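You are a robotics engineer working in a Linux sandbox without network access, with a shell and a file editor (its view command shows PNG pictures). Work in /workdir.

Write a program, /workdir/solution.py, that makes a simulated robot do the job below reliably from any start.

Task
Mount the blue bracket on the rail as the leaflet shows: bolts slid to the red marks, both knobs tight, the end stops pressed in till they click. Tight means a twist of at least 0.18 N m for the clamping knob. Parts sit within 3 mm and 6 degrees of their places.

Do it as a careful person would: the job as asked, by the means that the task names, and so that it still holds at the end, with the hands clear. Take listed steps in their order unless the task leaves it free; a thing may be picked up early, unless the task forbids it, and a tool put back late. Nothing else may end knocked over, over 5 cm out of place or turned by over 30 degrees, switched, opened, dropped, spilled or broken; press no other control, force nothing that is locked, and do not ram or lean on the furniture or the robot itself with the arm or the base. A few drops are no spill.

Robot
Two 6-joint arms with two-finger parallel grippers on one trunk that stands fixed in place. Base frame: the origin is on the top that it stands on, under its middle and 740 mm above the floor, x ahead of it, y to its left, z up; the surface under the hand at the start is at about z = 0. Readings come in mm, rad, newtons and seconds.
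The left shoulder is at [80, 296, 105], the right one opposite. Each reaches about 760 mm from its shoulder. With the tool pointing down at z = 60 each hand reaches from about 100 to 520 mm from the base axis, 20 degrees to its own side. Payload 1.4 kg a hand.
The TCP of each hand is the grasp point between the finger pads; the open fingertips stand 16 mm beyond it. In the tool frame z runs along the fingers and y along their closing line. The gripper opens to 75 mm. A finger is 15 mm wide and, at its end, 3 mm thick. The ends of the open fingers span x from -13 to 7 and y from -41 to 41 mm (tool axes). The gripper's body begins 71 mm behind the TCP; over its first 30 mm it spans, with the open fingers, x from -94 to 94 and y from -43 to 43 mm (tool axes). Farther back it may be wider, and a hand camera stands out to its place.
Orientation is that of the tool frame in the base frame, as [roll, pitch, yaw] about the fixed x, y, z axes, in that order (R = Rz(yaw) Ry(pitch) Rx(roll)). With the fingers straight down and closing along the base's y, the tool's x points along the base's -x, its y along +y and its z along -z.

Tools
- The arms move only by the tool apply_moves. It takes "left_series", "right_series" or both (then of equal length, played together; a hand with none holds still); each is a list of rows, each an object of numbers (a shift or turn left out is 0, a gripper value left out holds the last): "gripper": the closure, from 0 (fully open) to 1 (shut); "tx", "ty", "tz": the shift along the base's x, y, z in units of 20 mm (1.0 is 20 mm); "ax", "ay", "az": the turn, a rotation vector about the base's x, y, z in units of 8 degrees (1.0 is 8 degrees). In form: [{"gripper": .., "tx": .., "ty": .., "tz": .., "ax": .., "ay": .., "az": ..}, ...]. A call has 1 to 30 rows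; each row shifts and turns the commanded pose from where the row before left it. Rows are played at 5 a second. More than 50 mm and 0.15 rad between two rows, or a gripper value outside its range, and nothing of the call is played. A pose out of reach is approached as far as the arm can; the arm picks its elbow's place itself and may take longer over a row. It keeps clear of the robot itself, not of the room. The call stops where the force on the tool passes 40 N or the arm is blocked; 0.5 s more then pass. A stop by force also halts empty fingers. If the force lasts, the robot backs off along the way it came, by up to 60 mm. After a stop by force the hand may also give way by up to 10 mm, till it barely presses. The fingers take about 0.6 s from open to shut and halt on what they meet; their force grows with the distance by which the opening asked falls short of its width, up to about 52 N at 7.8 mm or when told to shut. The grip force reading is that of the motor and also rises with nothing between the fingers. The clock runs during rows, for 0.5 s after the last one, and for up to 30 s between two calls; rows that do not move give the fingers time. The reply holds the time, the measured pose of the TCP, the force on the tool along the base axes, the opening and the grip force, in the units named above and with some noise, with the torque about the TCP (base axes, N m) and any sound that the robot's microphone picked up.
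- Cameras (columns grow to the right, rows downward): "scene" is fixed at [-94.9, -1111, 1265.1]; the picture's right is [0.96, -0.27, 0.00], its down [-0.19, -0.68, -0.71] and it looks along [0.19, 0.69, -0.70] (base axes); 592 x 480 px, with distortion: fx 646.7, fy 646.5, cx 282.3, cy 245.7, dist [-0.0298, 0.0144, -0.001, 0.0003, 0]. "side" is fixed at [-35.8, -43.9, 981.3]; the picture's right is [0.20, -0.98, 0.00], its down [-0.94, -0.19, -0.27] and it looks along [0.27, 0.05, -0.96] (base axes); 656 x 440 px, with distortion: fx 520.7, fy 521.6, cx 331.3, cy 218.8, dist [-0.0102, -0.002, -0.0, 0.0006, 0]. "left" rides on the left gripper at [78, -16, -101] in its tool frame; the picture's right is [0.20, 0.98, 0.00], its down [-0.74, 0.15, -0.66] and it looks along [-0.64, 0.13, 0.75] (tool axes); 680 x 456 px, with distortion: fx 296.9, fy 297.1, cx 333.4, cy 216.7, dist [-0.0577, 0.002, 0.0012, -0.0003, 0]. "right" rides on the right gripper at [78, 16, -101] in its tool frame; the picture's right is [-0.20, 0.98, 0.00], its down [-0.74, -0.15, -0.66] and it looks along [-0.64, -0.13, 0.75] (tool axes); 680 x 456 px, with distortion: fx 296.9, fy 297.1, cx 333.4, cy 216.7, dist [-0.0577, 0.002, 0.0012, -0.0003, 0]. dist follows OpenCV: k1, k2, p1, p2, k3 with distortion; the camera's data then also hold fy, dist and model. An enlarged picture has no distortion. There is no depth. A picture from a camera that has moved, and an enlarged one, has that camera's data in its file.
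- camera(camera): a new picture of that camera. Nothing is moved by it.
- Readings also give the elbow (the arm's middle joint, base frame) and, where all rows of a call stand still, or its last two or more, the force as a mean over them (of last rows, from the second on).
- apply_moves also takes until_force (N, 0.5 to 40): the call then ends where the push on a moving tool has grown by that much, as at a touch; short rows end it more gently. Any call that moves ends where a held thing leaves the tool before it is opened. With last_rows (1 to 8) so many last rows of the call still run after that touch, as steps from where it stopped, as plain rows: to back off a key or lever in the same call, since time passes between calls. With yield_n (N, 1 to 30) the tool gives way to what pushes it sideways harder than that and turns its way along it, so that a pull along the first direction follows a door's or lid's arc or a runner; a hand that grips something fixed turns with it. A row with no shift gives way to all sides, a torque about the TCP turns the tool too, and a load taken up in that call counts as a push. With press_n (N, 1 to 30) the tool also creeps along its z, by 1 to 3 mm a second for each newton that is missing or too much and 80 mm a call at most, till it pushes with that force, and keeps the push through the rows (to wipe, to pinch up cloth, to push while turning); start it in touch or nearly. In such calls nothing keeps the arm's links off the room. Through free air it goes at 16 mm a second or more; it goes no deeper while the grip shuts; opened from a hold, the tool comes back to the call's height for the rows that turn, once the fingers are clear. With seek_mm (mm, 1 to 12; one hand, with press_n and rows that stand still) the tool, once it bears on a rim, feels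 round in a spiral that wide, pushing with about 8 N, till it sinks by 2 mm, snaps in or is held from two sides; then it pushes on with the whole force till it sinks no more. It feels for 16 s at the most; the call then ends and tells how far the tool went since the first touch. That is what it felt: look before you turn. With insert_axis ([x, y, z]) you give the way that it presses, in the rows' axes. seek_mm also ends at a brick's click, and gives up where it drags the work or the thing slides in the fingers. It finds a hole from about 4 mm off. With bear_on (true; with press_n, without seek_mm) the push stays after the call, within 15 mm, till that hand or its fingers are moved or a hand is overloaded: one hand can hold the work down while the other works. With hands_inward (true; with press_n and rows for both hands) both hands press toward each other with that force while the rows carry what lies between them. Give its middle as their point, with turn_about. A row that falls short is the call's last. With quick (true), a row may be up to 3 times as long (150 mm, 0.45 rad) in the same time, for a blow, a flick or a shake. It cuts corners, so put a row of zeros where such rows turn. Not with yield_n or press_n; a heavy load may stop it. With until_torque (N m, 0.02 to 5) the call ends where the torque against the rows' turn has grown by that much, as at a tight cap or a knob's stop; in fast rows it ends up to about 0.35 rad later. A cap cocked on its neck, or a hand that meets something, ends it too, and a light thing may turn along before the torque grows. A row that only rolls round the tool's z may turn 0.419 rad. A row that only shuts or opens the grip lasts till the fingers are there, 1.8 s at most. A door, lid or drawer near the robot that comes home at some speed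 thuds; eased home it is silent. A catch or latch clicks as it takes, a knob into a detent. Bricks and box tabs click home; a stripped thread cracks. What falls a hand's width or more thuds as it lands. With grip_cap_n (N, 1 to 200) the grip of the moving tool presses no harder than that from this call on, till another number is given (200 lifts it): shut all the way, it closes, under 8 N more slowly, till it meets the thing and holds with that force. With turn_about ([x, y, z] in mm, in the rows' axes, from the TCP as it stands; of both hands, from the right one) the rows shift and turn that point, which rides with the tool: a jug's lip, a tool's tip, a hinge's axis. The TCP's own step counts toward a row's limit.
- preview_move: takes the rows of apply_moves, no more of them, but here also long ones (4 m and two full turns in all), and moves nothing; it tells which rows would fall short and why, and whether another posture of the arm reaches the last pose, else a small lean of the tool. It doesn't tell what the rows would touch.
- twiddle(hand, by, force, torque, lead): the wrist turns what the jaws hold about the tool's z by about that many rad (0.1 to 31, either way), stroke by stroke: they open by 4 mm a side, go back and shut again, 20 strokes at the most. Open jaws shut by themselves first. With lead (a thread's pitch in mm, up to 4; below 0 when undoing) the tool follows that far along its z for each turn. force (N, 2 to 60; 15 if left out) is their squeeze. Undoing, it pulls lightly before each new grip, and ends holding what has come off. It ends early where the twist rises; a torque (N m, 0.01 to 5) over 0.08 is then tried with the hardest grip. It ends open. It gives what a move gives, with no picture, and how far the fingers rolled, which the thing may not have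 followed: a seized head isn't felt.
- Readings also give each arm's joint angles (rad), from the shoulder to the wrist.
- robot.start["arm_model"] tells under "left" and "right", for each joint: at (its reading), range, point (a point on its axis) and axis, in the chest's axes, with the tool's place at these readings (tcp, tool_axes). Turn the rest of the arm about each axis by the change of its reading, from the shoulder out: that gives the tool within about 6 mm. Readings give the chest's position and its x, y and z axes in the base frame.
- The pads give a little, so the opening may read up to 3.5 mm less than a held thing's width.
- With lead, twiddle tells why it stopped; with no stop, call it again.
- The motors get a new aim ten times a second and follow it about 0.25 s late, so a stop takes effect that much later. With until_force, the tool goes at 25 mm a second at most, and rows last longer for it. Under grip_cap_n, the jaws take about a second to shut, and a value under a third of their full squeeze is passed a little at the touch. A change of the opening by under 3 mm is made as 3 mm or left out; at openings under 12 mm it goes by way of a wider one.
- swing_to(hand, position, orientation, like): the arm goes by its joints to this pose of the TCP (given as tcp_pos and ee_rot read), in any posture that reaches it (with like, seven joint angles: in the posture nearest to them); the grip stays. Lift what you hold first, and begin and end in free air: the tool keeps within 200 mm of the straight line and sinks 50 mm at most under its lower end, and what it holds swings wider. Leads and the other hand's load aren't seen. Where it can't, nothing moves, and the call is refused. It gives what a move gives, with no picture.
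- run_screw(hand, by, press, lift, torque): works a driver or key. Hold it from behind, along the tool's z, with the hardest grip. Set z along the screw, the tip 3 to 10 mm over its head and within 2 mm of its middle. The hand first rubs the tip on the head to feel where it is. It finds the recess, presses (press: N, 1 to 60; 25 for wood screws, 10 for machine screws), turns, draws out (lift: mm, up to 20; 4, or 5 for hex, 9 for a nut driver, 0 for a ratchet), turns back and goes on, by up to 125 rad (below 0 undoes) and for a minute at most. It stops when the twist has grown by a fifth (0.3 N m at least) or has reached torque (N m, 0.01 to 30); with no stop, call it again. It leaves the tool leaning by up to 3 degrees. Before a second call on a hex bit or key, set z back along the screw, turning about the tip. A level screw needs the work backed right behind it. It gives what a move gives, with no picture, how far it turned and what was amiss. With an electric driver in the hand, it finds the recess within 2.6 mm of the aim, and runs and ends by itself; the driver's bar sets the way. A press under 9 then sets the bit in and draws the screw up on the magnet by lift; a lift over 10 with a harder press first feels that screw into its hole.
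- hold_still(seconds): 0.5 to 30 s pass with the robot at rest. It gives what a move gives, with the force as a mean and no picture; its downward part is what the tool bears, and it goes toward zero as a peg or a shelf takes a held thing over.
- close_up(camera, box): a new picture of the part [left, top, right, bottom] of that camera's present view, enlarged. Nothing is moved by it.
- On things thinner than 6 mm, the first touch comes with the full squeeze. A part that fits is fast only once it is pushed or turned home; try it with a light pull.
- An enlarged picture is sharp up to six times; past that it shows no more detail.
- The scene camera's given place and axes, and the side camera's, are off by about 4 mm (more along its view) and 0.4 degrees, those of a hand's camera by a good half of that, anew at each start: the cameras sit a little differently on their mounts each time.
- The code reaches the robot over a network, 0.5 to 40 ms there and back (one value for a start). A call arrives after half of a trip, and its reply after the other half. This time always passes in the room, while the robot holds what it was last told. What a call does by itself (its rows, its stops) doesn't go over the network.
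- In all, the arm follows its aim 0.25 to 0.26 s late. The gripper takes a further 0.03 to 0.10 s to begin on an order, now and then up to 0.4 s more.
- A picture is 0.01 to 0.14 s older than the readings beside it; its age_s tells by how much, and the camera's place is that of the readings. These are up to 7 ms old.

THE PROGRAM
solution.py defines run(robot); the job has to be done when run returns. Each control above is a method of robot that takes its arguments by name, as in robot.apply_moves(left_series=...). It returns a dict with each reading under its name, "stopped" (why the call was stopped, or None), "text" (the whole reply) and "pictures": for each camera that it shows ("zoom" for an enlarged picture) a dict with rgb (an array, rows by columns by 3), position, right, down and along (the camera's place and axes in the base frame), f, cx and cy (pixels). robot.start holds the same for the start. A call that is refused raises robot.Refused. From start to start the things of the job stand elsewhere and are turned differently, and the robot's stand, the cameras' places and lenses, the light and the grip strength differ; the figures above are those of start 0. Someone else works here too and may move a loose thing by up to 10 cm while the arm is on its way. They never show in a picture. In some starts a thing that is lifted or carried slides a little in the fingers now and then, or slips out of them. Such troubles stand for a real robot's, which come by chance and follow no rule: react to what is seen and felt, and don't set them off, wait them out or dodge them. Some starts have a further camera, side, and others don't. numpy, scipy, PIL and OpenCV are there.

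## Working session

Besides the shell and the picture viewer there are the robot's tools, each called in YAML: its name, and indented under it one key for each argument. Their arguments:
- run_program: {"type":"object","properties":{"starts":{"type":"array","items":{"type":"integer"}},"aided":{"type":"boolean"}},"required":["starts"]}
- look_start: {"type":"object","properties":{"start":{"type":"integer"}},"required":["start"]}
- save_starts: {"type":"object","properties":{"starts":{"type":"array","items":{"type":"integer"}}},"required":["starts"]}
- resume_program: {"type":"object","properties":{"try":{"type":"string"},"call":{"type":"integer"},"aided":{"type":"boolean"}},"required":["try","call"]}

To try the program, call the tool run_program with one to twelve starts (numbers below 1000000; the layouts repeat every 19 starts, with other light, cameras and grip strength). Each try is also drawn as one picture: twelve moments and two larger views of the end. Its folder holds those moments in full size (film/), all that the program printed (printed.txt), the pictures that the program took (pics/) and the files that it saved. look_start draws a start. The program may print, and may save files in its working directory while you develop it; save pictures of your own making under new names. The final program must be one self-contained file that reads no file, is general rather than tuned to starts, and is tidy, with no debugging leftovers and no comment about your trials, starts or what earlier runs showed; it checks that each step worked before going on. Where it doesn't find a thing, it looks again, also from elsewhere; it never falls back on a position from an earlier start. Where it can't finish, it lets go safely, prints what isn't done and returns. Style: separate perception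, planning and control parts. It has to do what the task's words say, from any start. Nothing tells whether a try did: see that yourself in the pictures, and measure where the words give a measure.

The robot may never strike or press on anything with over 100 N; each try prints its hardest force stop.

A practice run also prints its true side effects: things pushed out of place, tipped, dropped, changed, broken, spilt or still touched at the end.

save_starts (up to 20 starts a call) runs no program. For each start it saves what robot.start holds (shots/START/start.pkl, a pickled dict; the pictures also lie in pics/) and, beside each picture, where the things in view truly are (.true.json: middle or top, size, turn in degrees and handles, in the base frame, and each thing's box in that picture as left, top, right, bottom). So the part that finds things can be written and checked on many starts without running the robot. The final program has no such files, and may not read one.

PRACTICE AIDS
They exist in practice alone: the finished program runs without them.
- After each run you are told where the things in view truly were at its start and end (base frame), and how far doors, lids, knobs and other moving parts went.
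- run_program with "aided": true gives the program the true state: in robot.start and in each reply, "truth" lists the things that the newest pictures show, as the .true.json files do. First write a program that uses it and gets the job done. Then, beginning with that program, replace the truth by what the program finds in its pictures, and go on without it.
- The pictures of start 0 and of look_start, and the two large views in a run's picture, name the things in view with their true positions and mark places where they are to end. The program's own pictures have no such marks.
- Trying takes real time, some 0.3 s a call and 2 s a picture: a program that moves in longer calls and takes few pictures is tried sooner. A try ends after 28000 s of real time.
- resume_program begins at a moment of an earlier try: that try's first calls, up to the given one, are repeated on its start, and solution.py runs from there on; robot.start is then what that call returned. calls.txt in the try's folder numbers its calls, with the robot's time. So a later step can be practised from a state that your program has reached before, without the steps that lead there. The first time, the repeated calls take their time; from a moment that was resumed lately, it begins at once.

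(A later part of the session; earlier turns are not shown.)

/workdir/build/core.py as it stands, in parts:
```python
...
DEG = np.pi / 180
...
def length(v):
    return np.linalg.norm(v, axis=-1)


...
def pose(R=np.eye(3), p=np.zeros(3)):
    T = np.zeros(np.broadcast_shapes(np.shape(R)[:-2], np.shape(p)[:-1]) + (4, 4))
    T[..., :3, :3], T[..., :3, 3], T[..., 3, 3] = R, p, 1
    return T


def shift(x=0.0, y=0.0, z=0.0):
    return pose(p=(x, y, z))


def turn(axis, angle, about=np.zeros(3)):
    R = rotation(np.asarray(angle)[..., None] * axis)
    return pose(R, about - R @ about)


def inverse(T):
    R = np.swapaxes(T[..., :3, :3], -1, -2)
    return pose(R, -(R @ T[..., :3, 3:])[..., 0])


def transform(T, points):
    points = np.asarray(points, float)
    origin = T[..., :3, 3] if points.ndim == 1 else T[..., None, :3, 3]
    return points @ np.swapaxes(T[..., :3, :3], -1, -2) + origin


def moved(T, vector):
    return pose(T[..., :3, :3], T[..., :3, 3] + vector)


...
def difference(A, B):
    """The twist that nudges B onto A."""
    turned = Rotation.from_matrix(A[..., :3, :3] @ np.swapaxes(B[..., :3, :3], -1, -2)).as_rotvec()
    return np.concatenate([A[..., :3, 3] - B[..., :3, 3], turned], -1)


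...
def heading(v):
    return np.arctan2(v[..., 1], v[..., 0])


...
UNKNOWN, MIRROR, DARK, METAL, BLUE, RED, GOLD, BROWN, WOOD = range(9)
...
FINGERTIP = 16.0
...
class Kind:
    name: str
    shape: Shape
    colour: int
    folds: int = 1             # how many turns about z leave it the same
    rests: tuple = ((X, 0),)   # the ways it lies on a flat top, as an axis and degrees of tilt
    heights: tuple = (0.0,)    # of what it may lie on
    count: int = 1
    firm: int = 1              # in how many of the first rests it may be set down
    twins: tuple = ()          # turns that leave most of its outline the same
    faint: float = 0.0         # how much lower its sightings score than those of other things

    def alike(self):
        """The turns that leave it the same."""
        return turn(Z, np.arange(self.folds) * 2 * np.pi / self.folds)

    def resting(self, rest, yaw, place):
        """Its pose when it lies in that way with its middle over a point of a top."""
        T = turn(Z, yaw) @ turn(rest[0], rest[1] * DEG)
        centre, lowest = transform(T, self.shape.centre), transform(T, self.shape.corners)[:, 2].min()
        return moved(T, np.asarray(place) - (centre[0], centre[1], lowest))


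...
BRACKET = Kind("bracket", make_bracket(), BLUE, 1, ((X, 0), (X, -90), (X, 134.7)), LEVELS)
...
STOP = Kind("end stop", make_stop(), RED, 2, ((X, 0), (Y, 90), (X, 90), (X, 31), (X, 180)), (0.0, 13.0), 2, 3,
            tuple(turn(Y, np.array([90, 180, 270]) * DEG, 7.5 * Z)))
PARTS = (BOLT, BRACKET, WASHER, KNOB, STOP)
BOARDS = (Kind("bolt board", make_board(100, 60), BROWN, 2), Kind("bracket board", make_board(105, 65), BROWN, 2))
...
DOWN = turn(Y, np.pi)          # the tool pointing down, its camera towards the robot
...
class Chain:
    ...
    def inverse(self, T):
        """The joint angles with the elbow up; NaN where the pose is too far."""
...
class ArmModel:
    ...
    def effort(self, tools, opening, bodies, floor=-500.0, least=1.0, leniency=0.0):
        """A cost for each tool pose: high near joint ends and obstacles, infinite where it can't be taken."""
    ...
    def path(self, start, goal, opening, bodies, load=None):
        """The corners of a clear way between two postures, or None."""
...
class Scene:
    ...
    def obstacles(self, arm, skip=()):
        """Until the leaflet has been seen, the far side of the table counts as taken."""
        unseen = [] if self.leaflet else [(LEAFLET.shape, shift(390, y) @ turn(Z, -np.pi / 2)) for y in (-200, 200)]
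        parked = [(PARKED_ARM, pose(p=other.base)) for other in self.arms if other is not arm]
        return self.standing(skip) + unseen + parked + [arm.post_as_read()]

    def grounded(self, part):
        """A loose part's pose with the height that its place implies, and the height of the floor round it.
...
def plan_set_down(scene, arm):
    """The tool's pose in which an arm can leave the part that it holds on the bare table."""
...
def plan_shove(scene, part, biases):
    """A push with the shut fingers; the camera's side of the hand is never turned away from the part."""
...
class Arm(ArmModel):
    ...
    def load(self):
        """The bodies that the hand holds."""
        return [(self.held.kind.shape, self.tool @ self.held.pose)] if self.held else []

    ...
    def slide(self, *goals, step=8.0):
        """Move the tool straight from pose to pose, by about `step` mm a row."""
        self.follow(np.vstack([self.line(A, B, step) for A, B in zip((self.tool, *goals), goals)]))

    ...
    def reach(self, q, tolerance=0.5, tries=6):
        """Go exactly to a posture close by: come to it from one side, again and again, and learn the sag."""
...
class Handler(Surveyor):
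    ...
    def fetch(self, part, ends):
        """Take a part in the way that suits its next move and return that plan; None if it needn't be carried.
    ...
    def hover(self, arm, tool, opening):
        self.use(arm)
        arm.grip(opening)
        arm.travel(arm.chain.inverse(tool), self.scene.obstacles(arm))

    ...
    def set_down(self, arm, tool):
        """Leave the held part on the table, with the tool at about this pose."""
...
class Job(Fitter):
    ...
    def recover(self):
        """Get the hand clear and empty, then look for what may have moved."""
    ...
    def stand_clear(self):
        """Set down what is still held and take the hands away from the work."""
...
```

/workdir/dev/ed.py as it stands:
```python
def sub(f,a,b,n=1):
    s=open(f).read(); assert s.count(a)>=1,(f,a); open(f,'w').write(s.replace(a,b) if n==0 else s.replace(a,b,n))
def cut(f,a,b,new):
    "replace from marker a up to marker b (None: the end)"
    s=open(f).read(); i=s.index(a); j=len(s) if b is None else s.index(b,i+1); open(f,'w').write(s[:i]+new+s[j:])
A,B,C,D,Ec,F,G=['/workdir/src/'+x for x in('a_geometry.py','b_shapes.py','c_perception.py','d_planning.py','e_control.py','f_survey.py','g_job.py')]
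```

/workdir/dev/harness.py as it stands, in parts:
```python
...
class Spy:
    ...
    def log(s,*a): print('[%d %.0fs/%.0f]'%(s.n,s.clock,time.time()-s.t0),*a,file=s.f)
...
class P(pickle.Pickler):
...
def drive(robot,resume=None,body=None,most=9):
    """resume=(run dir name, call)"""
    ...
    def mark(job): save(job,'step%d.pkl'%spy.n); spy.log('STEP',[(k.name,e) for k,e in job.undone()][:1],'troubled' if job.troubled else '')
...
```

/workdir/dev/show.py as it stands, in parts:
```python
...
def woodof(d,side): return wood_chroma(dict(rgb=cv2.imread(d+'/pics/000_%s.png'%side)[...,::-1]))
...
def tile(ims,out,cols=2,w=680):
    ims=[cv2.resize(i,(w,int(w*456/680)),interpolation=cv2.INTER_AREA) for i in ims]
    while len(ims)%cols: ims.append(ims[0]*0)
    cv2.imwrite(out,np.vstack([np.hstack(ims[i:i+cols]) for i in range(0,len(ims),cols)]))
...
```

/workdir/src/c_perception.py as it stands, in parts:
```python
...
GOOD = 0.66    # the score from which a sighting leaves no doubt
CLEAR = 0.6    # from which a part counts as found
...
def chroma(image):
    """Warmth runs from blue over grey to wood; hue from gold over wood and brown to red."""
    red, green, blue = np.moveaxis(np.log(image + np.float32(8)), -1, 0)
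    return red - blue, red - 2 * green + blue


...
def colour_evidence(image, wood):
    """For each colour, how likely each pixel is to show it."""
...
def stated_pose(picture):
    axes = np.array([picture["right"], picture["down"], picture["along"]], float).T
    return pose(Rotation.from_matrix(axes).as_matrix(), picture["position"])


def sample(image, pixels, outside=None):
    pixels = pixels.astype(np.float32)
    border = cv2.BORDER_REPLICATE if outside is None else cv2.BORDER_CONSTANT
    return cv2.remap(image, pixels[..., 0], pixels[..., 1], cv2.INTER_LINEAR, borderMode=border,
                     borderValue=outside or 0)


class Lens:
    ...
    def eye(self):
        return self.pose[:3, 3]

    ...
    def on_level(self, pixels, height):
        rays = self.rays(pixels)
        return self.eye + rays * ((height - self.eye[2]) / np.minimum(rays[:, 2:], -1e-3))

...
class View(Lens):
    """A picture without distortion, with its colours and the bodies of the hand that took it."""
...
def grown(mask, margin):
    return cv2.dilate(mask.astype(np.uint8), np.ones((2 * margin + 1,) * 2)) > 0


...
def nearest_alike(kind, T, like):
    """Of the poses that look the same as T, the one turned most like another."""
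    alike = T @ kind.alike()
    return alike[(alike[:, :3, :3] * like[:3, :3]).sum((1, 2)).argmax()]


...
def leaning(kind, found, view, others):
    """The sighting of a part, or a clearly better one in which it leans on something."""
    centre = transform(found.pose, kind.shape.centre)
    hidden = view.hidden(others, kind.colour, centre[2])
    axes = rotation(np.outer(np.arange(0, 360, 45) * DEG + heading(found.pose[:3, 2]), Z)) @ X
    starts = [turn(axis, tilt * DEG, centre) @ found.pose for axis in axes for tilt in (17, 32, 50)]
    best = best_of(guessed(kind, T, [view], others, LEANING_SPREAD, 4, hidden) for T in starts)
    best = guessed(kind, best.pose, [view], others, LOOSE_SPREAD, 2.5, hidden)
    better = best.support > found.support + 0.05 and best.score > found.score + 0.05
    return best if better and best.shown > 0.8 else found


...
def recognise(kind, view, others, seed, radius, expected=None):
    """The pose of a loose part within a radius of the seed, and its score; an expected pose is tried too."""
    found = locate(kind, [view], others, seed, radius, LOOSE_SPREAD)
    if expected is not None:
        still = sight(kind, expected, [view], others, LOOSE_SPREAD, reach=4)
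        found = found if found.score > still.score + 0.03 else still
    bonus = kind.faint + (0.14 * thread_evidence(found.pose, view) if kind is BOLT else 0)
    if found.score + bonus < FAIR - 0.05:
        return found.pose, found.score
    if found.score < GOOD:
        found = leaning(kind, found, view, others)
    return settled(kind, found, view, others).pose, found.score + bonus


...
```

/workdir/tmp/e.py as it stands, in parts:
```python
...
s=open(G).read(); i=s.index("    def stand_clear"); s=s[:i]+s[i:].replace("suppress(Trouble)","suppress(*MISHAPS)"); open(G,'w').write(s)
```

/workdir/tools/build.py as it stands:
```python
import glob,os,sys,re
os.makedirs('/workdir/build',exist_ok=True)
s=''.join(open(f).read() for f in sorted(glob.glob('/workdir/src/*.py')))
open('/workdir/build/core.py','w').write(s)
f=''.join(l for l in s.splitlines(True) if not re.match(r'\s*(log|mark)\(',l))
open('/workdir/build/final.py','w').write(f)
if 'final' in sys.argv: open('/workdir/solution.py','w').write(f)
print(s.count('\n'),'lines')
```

View /workdir/tmp/m.png

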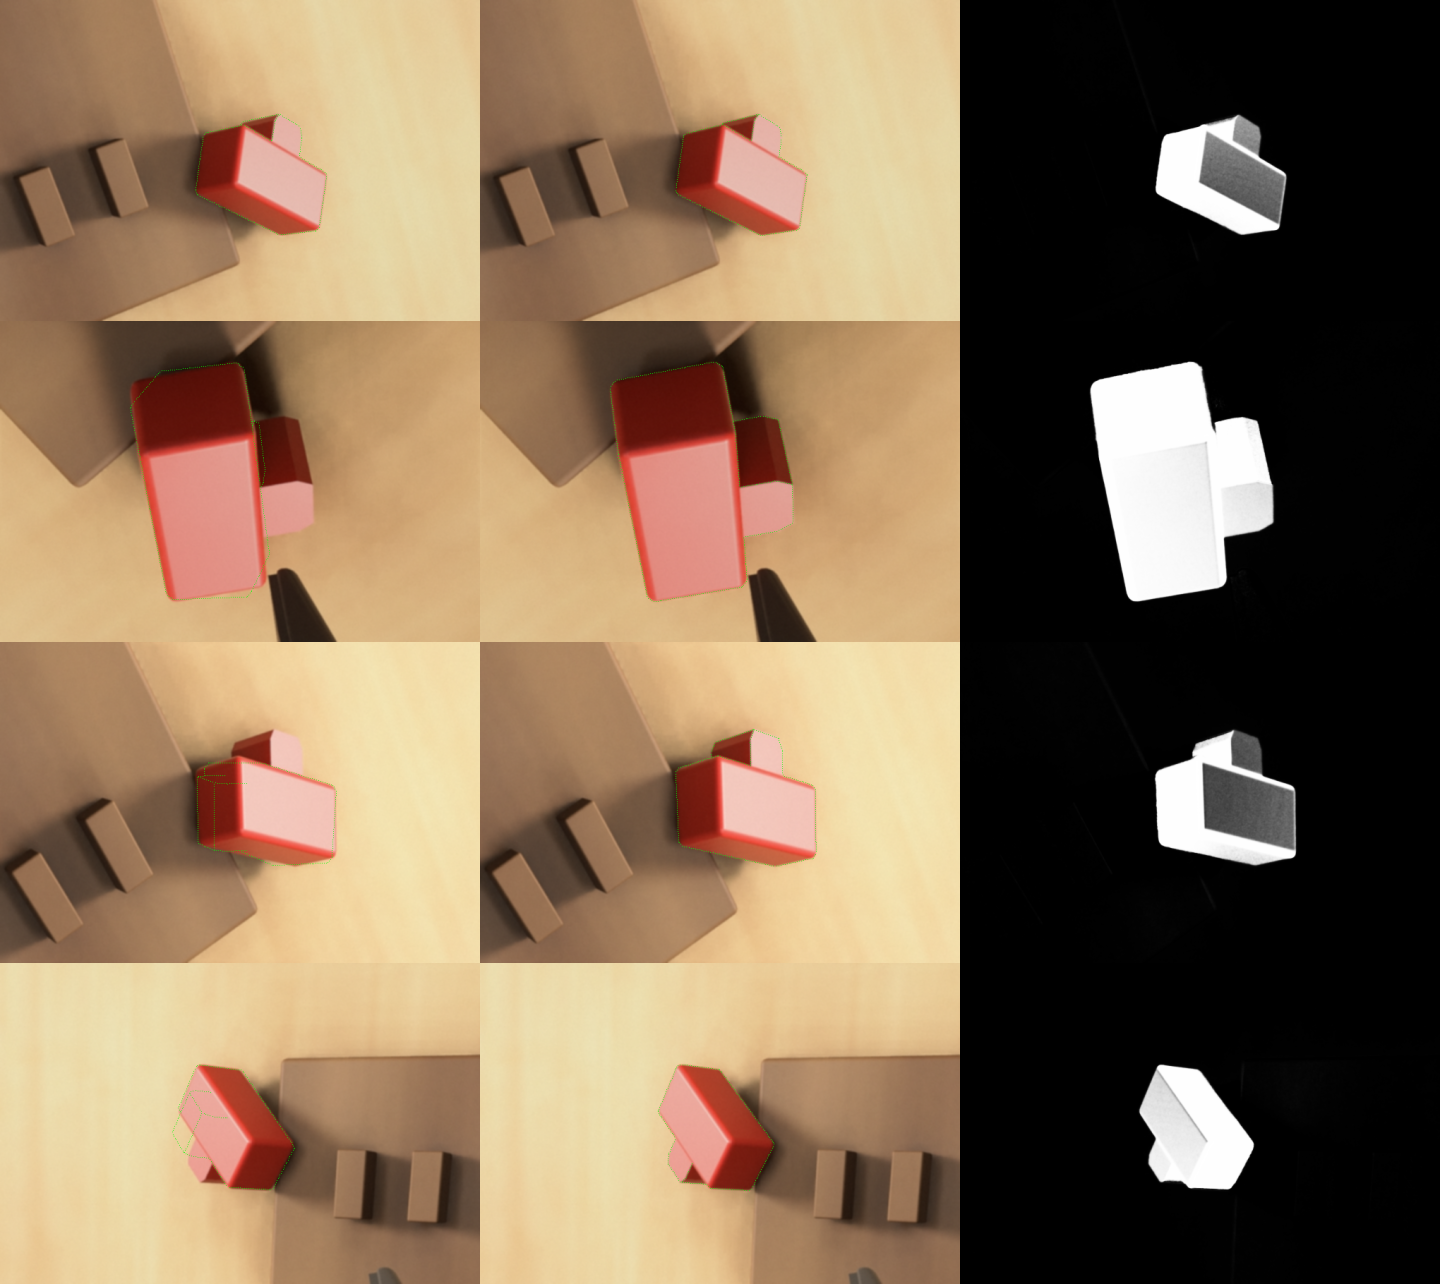

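```bash
cd /workdir && cat > dev/s58c.py <<'EOF'
import sys; sys.path.insert(0,'/workdir/dev')
from show import *
from multiprocessing import Pool
d='/workdir/runs/032_start58'; wood=woodof(d,'right'); T0=pickle.load(open('/workdir/tmp/s58.pkl','rb'))[0]
def one(f):
    c=json.load(open(f[:-4]+'.json')); c['rgb']=cv2.imread(f)[...,::-1].copy()
    v=View(c,stated_pose(c),wood,[]); m=v.colours[RED]>0.5
    if m.sum()<500: return None
    px=np.array(np.nonzero(m))[::-1].mean(1); p=v.on_level(px[None],13)[0]
    if length(p[:2]-(341,-326))>40: return None
    t=time.time(); T,s=recognise(STOP,v,[],p*(1,1,0)+6.5*Z,22)
    off=length(difference(nearest_alike(STOP,T,T0),T0)[3:])/DEG
    return os.path.basename(f)[:4],round(s,2),int(off),round(time.time()-t,1)
if __name__=='__main__':
    fs=sorted(f for f in glob.glob(d+'/pics/????_zoom.png') if int(os.path.basename(f)[:4])>=1286)
    rs=[r for r in Pool(2).map(one,fs) if r]
    print('right',sum(r[2]<14 for r in rs),'wrong accepted',sum(r[2]>=14 and r[1]>CLEAR for r in rs),'rejected',sum(r[2]>=14 and r[1]<=CLEAR for r in rs),'time',np.mean([r[3] for r in rs]))
    print([r[:3] for r in rs if r[2]>=14]); print(sorted(r[1] for r in rs if r[2]<14))
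EOF
python dev/s58c.py; python dev/evrec.py WASHER BRACKET
```

```text
right 20 wrong accepted 23 rejected 2 time 1.0466666666666666
[('1289', np.float64(0.72), 23), ('1308', np.float64(0.54), 102), ('1311', np.float64(0.7), 24), ('1315', np.float64(0.77), 86), ('1334', np.float64(0.53), 105), ('1337', np.float64(0.71), 23), ('1340', np.float64(0.78), 85), ('1384', np.float64(0.68), 84), ('1398', np.float64(0.71), 22), ('1425', np.float64(0.68), 92), ('1438', np.float64(0.69), 60), ('1441', np.float64(0.78), 84), ('1461', np.float64(0.79), 84), ('1505', np.float64(0.79), 84), ('1535', np.float64(0.65), 94), ('1548', np.float64(0.69), 25), ('1569', np.float64(0.8), 84), ('1599', np.float64(0.67), 94), ('1612', np.float64(0.69), 60), ('1615', np.float64(0.78), 85), ('1639', np.float64(0.79), 84), ('1669', np.float64(0.64), 94), ('1682', np.float64(0.68), 98), ('1688', np.float64(0.78), 84), ('1707', np.float64(0.78), 85)]
[np.float64(0.66), np.float64(0.69), np.float64(0.71), np.float64(0.71), np.float64(0.72), np.float64(0.73), np.float64(0.75), np.float64(0.79), np.float64(0.79), np.float64(0.79), np.float64(0.91), np.float64(0.92), np.float64(0.92), np.float64(0.93), np.float64(0.95), np.float64(0.95), np.float64(0.99), np.float64(1.0), np.float64(1.05), np.float64(1.05)]
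WASHER T 66 score pct [0.82, 0.87, 0.92, 0.97] 7/12:117=0.75(0.75) 7/1:100=0.76(0.76) 6/0:113=0.77(0.77) 6/4:102=0.82(0.82) 7/18:118=0.82(0.82)
BRACKET T 20 score pct [0.73, 0.86, 1.02, 1.1] 7/6:302=0.57(0.57) 6/5:289=0.74(0.74) 7/10:621=0.79(0.79) 7/1:470=0.82(0.82) 6/5:82=0.85(0.85)
BRACKET F 11 score pct [0.44, 0.62, 0.92, 1.08] 7/2:74=1.09(1.09) 7/9:73=1.08(1.08) 7/17:76=1.06(1.06) 7/13:83=1.01(1.01) 7/10:75=0.98(0.98) 6/3:74=0.92(0.92)
```

```bash
cd /workdir && cat > tmp/e3.py <<'EOF'
import sys; sys.path.insert(0,'/workdir/dev')
from ed import *
sub(B,'''    faint: float = 0.0         # how much lower its sightings score than those of other things
''','''    faint: float = 0.0         # how much lower its sightings score than those of other things
    vivid: float = 0.0         # how much higher they have to score to rule out that it leans
''')
sub(B,'''DEG, 7.5 * Z)))
PARTS''','''DEG, 7.5 * Z)), vivid=0.24)
PARTS''')
sub(C,'''    if found.score < GOOD:
        found = leaning(''','''    if found.score < GOOD + kind.vivid:
        found = leaning(''')
sub(C,'''    starts = [turn(axis, tilt * DEG, centre) @ found.pose for axis in axes for tilt in (17, 32, 50)]
''','''    starts = [turn(axis, tilt * DEG, centre) @ found.pose @ twin
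              for axis in axes for tilt in (17, 32, 50) for twin in (np.eye(4), *kind.twins)]
''')
EOF
python tmp/e3.py && python tools/build.py && python dev/s58c.py
```

```text
2491 lines
right 42 wrong accepted 1 rejected 2 time 2.766666666666666
[('1308', np.float64(0.54), 102), ('1334', np.float64(0.53), 105), ('1535', np.float64(0.65), 94)]
[np.float64(0.79), np.float64(0.79), np.float64(0.79), np.float64(0.87), np.float64(0.91), np.float64(0.92), np.float64(0.92), np.float64(0.93), np.float64(0.94), np.float64(0.95), np.float64(0.95), np.float64(0.95), np.float64(0.95), np.float64(0.95), np.float64(0.95), np.float64(0.95), np.float64(0.95), np.float64(0.97), np.float64(0.98), np.float64(0.99), np.float64(1.0), np.float64(1.01), np.float64(1.01), np.float64(1.01), np.float64(1.01), np.float64(1.01), np.float64(1.02), np.float64(1.02), np.float64(1.02), np.float64(1.04), np.float64(1.04), np.float64(1.05), np.float64(1.05), np.float64(1.05), np.float64(1.05), np.float64(1.05), np.float64(1.05), np.float64(1.05), np.float64(1.05), np.float64(1.06), np.float64(1.06), np.float64(1.06)]
```

```bash
cd /workdir && python dev/evrec.py STOP && cat > dev/glare.py <<'EOF'
import sys; sys.path.insert(0,'/workdir/dev')
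from show import *
import random; random.seed(1); res=[]
for d in sorted(glob.glob('/workdir/runs/03[012]_*')+glob.glob('/workdir/runs/02[79]_*')):
    for side in('left','right'):
        wood=woodof(d,side); fs=[f for f in glob.glob(d+'/pics/*_%s.png'%side)]
        best=(0,None,None)
        for f in random.sample(fs,min(25,len(fs))):
            im=cv2.GaussianBlur(np.float32(cv2.imread(f)[...,::-1]),(0,0),0.7); w,h=chroma(im); old=(h-wood[1]>0.45)&(w>0.2)
            new=colour_evidence(im,wood)[RED]>0.5; extra=new&~grown(old,12)
            if extra.sum()>best[0]: best=(int(extra.sum()),f,extra)
        res.append(best)
res.sort(key=lambda r:-r[0]); print([r[0] for r in res[:30]],len(res)); ims=[]
for n,f,e in res[:6]:
    im=cv2.imread(f); im[e]=(0,255,0); cv2.putText(im,f[14:],(4,20),0,0.65,(0,255,255),2); ims.append(im)
tile(ims,'/workdir/tmp/m.png',3,480)
EOF
python dev/glare.py
```

```text
STOP T 51 score pct [0.95, 1.04, 1.08, 1.13] 7/9:1287=0.57(0.57) 7/18:92=0.93(0.93) 7/10:1415=0.93(0.93) 7/10:1412=0.97(0.97) 7/15:92=0.99(0.99)
STOP W 2 score pct [0.83, 0.9, 1.0, 1.16] 7/6:1134=1.18(1.18) 7/8:1361=0.81(0.81)
STOP H 2 score pct [0.85, 0.85, 0.85, 0.86] 7/1:84=0.86(0.86) 7/8:79=0.84(0.84)
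[199, 196, 185, 175, 164, 157, 154, 154, 150, 145, 143, 141, 138, 134, 124, 118, 111, 87, 85, 83, 82, 78, 73, 59, 53, 46, 41, 36, 33, 31] 104
```

View /workdir/tmp/m.png

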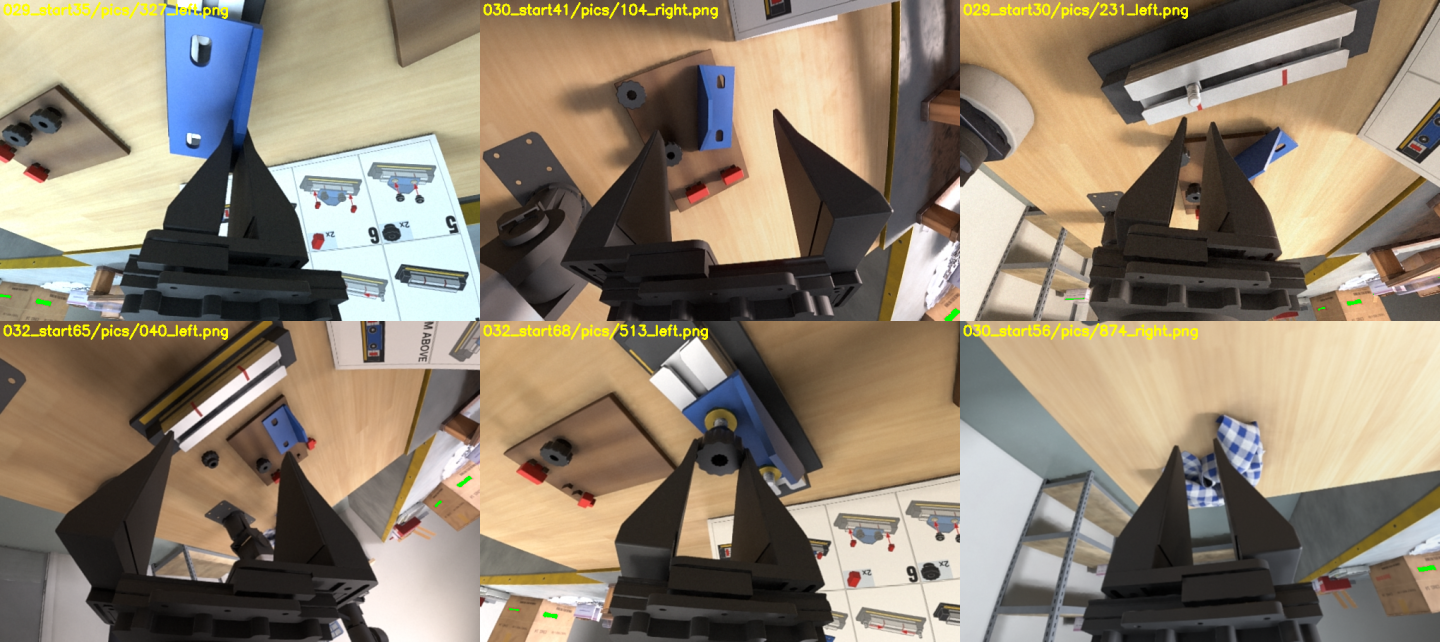

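```bash
cd /workdir && cat > dev/t_shove.py <<'EOF'
import sys; sys.path.insert(0,'/workdir/dev')
from harness import *
from core import *
def body(job,spy):
    sc=job.scene
    def guarded(f):
        try: return f()
        except Trouble as e:
            spy.log('TROUBLE',e); job.setbacks+=1; job.recover()
    while job.preparations: guarded(job.step)
    core.mark(job)
    def show(tag,kind): spy.log('TEST',tag,[(p.centre,np.round(p.pose[2,:3],2).tolist()) for p in sc.loose if p.kind is kind])
    for part in [p for p in sc.loose if p.kind is not BRACKET and sc.grounded(p)[1]<6]:
        real=core.plan_transfer; show('before '+part.kind.name,part.kind)
        core.plan_transfer=lambda scene,part,ends,biases=(),spare=0: core.plan_shove(scene,part,biases)
        if part in sc.loose: guarded(lambda:job.fetch(part,[1]))
        core.plan_transfer=real; job.failed.clear(); show('after '+part.kind.name,part.kind)
    core.mark(job)
    br=lambda:[p for p in sc.loose if p.kind is BRACKET][0]
    t=job.fetch(br(),[0]); guarded(lambda:job.set_down(t.arm,plan_set_down(sc,t.arm))); job.failed.clear(); show('set down',BRACKET)
    core.mark(job)
    part=br(); T=sc.grounded(part)[0]; th=np.linspace(-12,78,16)*DEG
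    tips=transform(T,np.c_[0*th,31.6+40*np.sin(th)-7*np.cos(th),40*np.cos(th)+5*np.sin(th)]); best=None
    for arm in job.arms:
        for yaw in (90,270,180):
            tools=pose(p=tips)@turn(Z,heading(T[:3,1])+yaw*DEG)@DOWN@shift(z=-FINGERTIP)
            c=arm.effort(np.vstack([tools,moved(tools[[0,-1]],40*Z)]),0,sc.obstacles(arm,[part])).max()+(yaw==180)
            if best is None or c<best[0]: best=c,arm,tools
    c,arm,tools=best; spy.log('TEST tipping',c,arm.side)
    if not np.isfinite(c): return
    job.hover(arm,moved(tools[0],40*Z),0); arm.reach(arm.chain.inverse(moved(tools[0],24*Z)),1.5,3); arm.slide(*tools,step=5)
    out=moved(tools[-1],25*T[:3,1]+5*Z); arm.slide(out,moved(out,90*Z))
    sc.loose.remove(part); part.pose=moved(part.pose,40*T[:3,1]); job.lost.append(part); job.recover(); show('tipped',BRACKET); core.mark(job)
    for k in range(5):
        if abs(br().pose[2,2])>0.9: break
        guarded(lambda:job.fetch(br(),[0])); show('righted?',BRACKET)
    job.stand_clear()
def run(robot):
    drive(robot,body=body)
EOF
cp dev/t_shove.py solution.py
```

```text
(no output)
```

run_program:
  starts: [58,65,66,67,68,70]

```text
start 58: the program ran to its end; ended at 427 s after 193 calls; force stops 0; side effects: none; picture: runs/033_start58/film.png
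truly, at the start (base frame, mm): slotted rail middle [213.0, -6.0, 27.0], turned -28.0 degrees; angle bracket middle [343.0, -158.0, 33.0], turned -172.0 degrees; short slot bolt middle [305.0, 405.0, 6.0], turned -90.0 degrees; gold washer middle [220.0, 299.0, 23.0], turned -98.0 degrees; short slot bolt middle [288.0, 154.0, 6.0], turned -84.0 degrees; gold washer middle [210.0, 230.0, 23.0], turned -98.0 degrees; clamping knob middle [217.0, -176.0, 24.0], turned -108.0 degrees; end stop middle [237.0, -315.0, 24.0], turned -90.0 degrees; clamping knob middle [225.0, -239.0, 24.0], turned -90.0 degrees; end stop middle [338.0, -326.0, 15.0], turned 0.0 degrees; bracket board middle [265.0, -240.0, 10.0], turned -90.0 degrees; short bolt board middle [248.0, 285.0, 12.0], turned -98.0 degrees; rail leaflet middle [556.0, 114.0, 133.0], turned -80.0 degrees
truly, at the end (base frame, mm): slotted rail middle [213.0, -6.0, 27.0], turned -28.0 degrees; angle bracket middle [295.0, -474.0, 23.0], turned 150.0 degrees; short slot bolt middle [305.0, 443.0, 6.0], turned -90.0 degrees; gold washer middle [220.0, 299.0, 23.0], turned -98.0 degrees; short slot bolt middle [270.0, 146.0, 6.0], turned -84.0 degrees; gold washer middle [210.0, 230.0, 23.0], turned -98.0 degrees; clamping knob middle [217.0, -176.0, 24.0], turned -108.0 degrees; end stop middle [237.0, -315.0, 24.0], turned -90.0 degrees; clamping knob middle [225.0, -239.0, 24.0], turned -90.0 degrees; end stop middle [352.0, -328.0, 7.0], turned 43.0 degrees; blue cloth middle [135.0, -682.0, 20.0], its own corners [[141.0, -562.0, 1.0], [179.0, -674.0, 3.0], [58.0, -740.0, 1.0], [79.0, -615.0, 1.0]], 29% lying open; short bolt board middle [248.0, 285.0, 12.0], turned -98.0 degrees; bracket board middle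 [265.0, -240.0, 10.0], turned -90.0 degrees

start 65: the program ran to its end; ended at 415 s after 184 calls; force stops 0; side effects: none; picture: runs/033_start65/film.png
truly, at the start (base frame, mm): slotted rail middle [242.0, 42.0, 27.0], turned 176.0 degrees; angle bracket middle [296.0, -122.0, 35.0], turned -91.0 degrees; short slot bolt middle [312.0, 478.0, 28.0], turned -96.0 degrees; gold washer middle [263.0, 389.0, 23.0], turned -70.0 degrees; short slot bolt middle [310.0, 433.0, 28.0], turned 7.0 degrees; gold washer middle [287.0, 323.0, 23.0], turned -70.0 degrees; clamping knob middle [154.0, -60.0, 12.0], turned 53.0 degrees; end stop middle [233.0, -231.0, 24.0], turned -91.0 degrees; clamping knob middle [223.0, -155.0, 24.0], turned -91.0 degrees; end stop middle [345.0, -232.0, 7.0], turned -6.0 degrees; short bolt board middle [295.0, 390.0, 12.0], turned -70.0 degrees; rail leaflet middle [531.0, 122.0, 133.0], turned -88.0 degrees; bracket board middle [263.0, -157.0, 10.0], turned -91.0 degrees; blue cloth middle [135.0, -582.0, 20.0], its own corners [[141.0, -462.0, 1.0], [179.0, -574.0, 3.0], [58.0, -640.0, 1.0], [79.0, -515.0, 1.0]], 29% lying open
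truly, at the end (base frame, mm): slotted rail middle [242.0, 42.0, 27.0], turned 176.0 degrees; angle bracket middle [301.0, -410.0, 23.0], turned 150.0 degrees; short slot bolt middle [312.0, 478.0, 28.0], turned -96.0 degrees; gold washer middle [263.0, 389.0, 23.0], turned -70.0 degrees; short slot bolt middle [310.0, 433.0, 28.0], turned 7.0 degrees; gold washer middle [287.0, 323.0, 23.0], turned -70.0 degrees; clamping knob middle [140.0, -94.0, 12.0], turned 44.0 degrees; end stop middle [233.0, -231.0, 24.0], turned -91.0 degrees; clamping knob middle [223.0, -155.0, 24.0], turned -91.0 degrees; end stop middle [350.0, -194.0, 7.0], turned -1.0 degrees; blue cloth middle [135.0, -582.0, 20.0], its own corners [[141.0, -462.0, 1.0], [179.0, -574.0, 3.0], [58.0, -640.0, 1.0], [79.0, -515.0, 1.0]], 29% lying open; short bolt board middle [295.0, 390.0, 12.0], turned -70.0 degrees

start 66: the program ran to its end; ended at 441 s after 199 calls; force stops 0; side effects: none; picture: runs/033_start66/film.png
truly, at the start (base frame, mm): slotted rail middle [197.0, 31.0, 27.0], turned -4.0 degrees; angle bracket middle [297.0, -205.0, 35.0], turned -90.0 degrees; short slot bolt middle [277.0, 386.0, 28.0], turned 77.0 degrees; gold washer middle [207.0, 324.0, 23.0], turned -92.0 degrees; short slot bolt middle [294.0, 244.0, 28.0], turned -92.0 degrees; gold washer middle [205.0, 254.0, 23.0], turned -92.0 degrees; clamping knob middle [225.0, -171.0, 24.0], turned -90.0 degrees; end stop middle [237.0, -315.0, 24.0], turned -90.0 degrees; clamping knob middle [230.0, -261.0, 24.0], turned 47.0 degrees; end stop middle [322.0, -305.0, 19.0], turned 11.0 degrees; bracket board middle [265.0, -240.0, 10.0], turned -90.0 degrees; short bolt board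 middle [237.0, 313.0, 12.0], turned -92.0 degrees; rail leaflet middle [544.0, 32.0, 133.0], turned -87.0 degrees
truly, at the end (base frame, mm): slotted rail middle [197.0, 31.0, 27.0], turned -4.0 degrees; angle bracket middle [331.0, -438.0, 23.0], turned -121.0 degrees; short slot bolt middle [277.0, 386.0, 28.0], turned 77.0 degrees; gold washer middle [207.0, 324.0, 23.0], turned -92.0 degrees; short slot bolt middle [334.0, 244.0, 9.0], turned -90.0 degrees; gold washer middle [205.0, 254.0, 23.0], turned -92.0 degrees; clamping knob middle [225.0, -171.0, 24.0], turned -90.0 degrees; end stop middle [237.0, -315.0, 24.0], turned -90.0 degrees; clamping knob middle [230.0, -261.0, 24.0], turned 47.0 degrees; end stop middle [322.0, -305.0, 19.0], turned 9.0 degrees; blue cloth middle [135.0, -682.0, 20.0], its own corners [[141.0, -562.0, 1.0], [179.0, -674.0, 3.0], [58.0, -740.0, 1.0], [79.0, -615.0, 1.0]], 29% lying open; short bolt board middle [237.0, 313.0, 12.0], turned -92.0 degrees; bracket board middle [265.0, -240.0, 10.0], turned -90.0 degrees

start 67: the program ran to its end; ended at 390 s after 181 calls; force stops 0; side effects: none; picture: runs/033_start67/film.png
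truly, at the start (base frame, mm): slotted rail middle [200.0, -19.0, 27.0], turned 170.0 degrees; angle bracket middle [288.0, -193.0, 35.0], turned 73.0 degrees; short slot bolt middle [271.0, 310.0, 28.0], turned 152.0 degrees; gold washer middle [182.0, 327.0, 23.0], turned -83.0 degrees; short slot bolt middle [236.0, 395.0, 28.0], turned -170.0 degrees; gold washer middle [190.0, 258.0, 23.0], turned -83.0 degrees; clamping knob middle [175.0, -171.0, 24.0], turned -90.0 degrees; end stop middle [187.0, -315.0, 24.0], turned -90.0 degrees; clamping knob middle [185.0, -226.0, 24.0], turned 149.0 degrees; end stop middle [288.0, -307.0, 15.0], turned 0.0 degrees; short bolt board middle [213.0, 321.0, 12.0], turned -83.0 degrees; bracket board middle [215.0, -240.0, 10.0], turned -90.0 degrees; rail leaflet middle [527.0, -2.0, 133.0], turned -86.0 degrees
truly, at the end (base frame, mm): slotted rail middle [200.0, -19.0, 27.0], turned 170.0 degrees; angle bracket middle [248.0, -524.0, 23.0], turned 31.0 degrees; short slot bolt middle [271.0, 310.0, 28.0], turned 152.0 degrees; gold washer middle [182.0, 327.0, 23.0], turned -83.0 degrees; short slot bolt middle [236.0, 395.0, 28.0], turned -170.0 degrees; gold washer middle [190.0, 258.0, 23.0], turned -83.0 degrees; clamping knob middle [175.0, -171.0, 24.0], turned -90.0 degrees; end stop middle [187.0, -315.0, 24.0], turned -90.0 degrees; clamping knob middle [185.0, -226.0, 24.0], turned 150.0 degrees; end stop middle [301.0, -307.0, 7.0], turned 91.0 degrees; blue cloth middle [85.0, -682.0, 20.0], its own corners [[91.0, -562.0, 1.0], [129.0, -674.0, 3.0], [8.0, -740.0, 1.0], [29.0, -615.0, 1.0]], 29% lying open; short bolt board middle [213.0, 321.0, 12.0], turned -83.0 degrees; bracket board middle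 [215.0, -240.0, 10.0], turned -90.0 degrees

start 68: the program ran to its end; ended at 324 s after 162 calls; force stops 0; side effects: none; picture: runs/033_start68/film.png
truly, at the start (base frame, mm): slotted rail middle [273.0, 28.0, 27.0], turned 14.0 degrees; angle bracket middle [320.0, -130.0, 35.0], turned 45.0 degrees; short slot bolt middle [212.0, 405.0, 28.0], turned -167.0 degrees; gold washer middle [232.0, 324.0, 23.0], turned -79.0 degrees; short slot bolt middle [327.0, 246.0, 28.0], turned -158.0 degrees; gold washer middle [245.0, 255.0, 23.0], turned -79.0 degrees; clamping knob middle [209.0, -91.0, 24.0], turned -95.0 degrees; end stop middle [237.0, -265.0, 24.0], turned -90.0 degrees; clamping knob middle [225.0, -189.0, 24.0], turned -90.0 degrees; end stop middle [326.0, -262.0, 19.0], turned 18.0 degrees; short bolt board middle [263.0, 320.0, 12.0], turned -79.0 degrees; bracket board middle [265.0, -190.0, 10.0], turned -90.0 degrees; rail leaflet middle [576.0, 96.0, 133.0], turned -91.0 degrees; blue cloth middle [135.0, -632.0, 20.0], its own corners [[141.0, -512.0, 1.0], [179.0, -624.0, 3.0], [58.0, -690.0, 1.0], [79.0, -565.0, 1.0]], 29% lying open
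truly, at the end (base frame, mm): slotted rail middle [273.0, 28.0, 27.0], turned 14.0 degrees; angle bracket middle [357.0, -376.0, 23.0], turned -29.0 degrees; short slot bolt middle [212.0, 405.0, 28.0], turned -167.0 degrees; gold washer middle [232.0, 324.0, 23.0], turned -79.0 degrees; short slot bolt middle [327.0, 246.0, 28.0], turned -158.0 degrees; gold washer middle [245.0, 255.0, 23.0], turned -79.0 degrees; clamping knob middle [209.0, -91.0, 24.0], turned -95.0 degrees; end stop middle [237.0, -265.0, 24.0], turned -90.0 degrees; clamping knob middle [225.0, -189.0, 24.0], turned -90.0 degrees; end stop middle [326.0, -262.0, 19.0], turned 17.0 degrees; blue cloth middle [135.0, -632.0, 20.0], its own corners [[141.0, -512.0, 1.0], [179.0, -624.0, 3.0], [58.0, -690.0, 1.0], [79.0, -565.0, 1.0]], 29% lying open; short bolt board middle [263.0, 320.0, 12.0], turned -79.0 degrees; bracket board middle [265.0, -190.0, 10.0], turned -90.0 degrees

start 70: the program ran to its end; ended at 424 s after 193 calls; force stops 0; side effects: none; picture: runs/033_start70/film.png
truly, at the start (base frame, mm): slotted rail middle [236.0, 40.0, 27.0], turned -4.0 degrees; angle bracket middle [325.0, -260.0, 35.0], turned 139.0 degrees; short slot bolt middle [326.0, 254.0, 28.0], turned 96.0 degrees; gold washer middle [238.0, 246.0, 23.0], turned -87.0 degrees; short slot bolt middle [223.0, 111.0, 6.0], turned -90.0 degrees; gold washer middle [242.0, 176.0, 23.0], turned -87.0 degrees; clamping knob middle [184.0, -192.0, 15.0], turned -90.0 degrees; end stop middle [237.0, -365.0, 24.0], turned -90.0 degrees; clamping knob middle [225.0, -289.0, 24.0], turned -90.0 degrees; end stop middle [297.0, -365.0, 24.0], turned -90.0 degrees; bracket board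 middle [265.0, -290.0, 10.0], turned -90.0 degrees; short bolt board middle [269.0, 238.0, 12.0], turned -87.0 degrees; rail leaflet middle [532.0, -20.0, 133.0], turned -99.0 degrees
truly, at the end (base frame, mm): slotted rail middle [236.0, 40.0, 27.0], turned -4.0 degrees; angle bracket middle [181.0, -87.0, 23.0], turned -31.0 degrees; short slot bolt middle [326.0, 254.0, 28.0], turned 96.0 degrees; gold washer middle [238.0, 246.0, 23.0], turned -87.0 degrees; short slot bolt middle [199.0, 114.0, 6.0], turned -98.0 degrees; gold washer middle [242.0, 176.0, 23.0], turned -87.0 degrees; clamping knob middle [152.0, -207.0, 15.0], turned -76.0 degrees; end stop middle [237.0, -365.0, 24.0], turned -90.0 degrees; clamping knob middle [225.0, -289.0, 24.0], turned -90.0 degrees; end stop middle [297.0, -365.0, 24.0], turned -90.0 degrees; blue cloth middle [135.0, -732.0, 20.0], its own corners [[141.0, -612.0, 1.0], [179.0, -724.0, 3.0], [58.0, -790.0, 1.0], [79.0, -665.0, 1.0]], 29% lying open; bracket board middle [265.0, -290.0, 10.0], turned -90.0 degrees; short bolt board middle [269.0, 238.0, 12.0], turned -87.0 degrees
```

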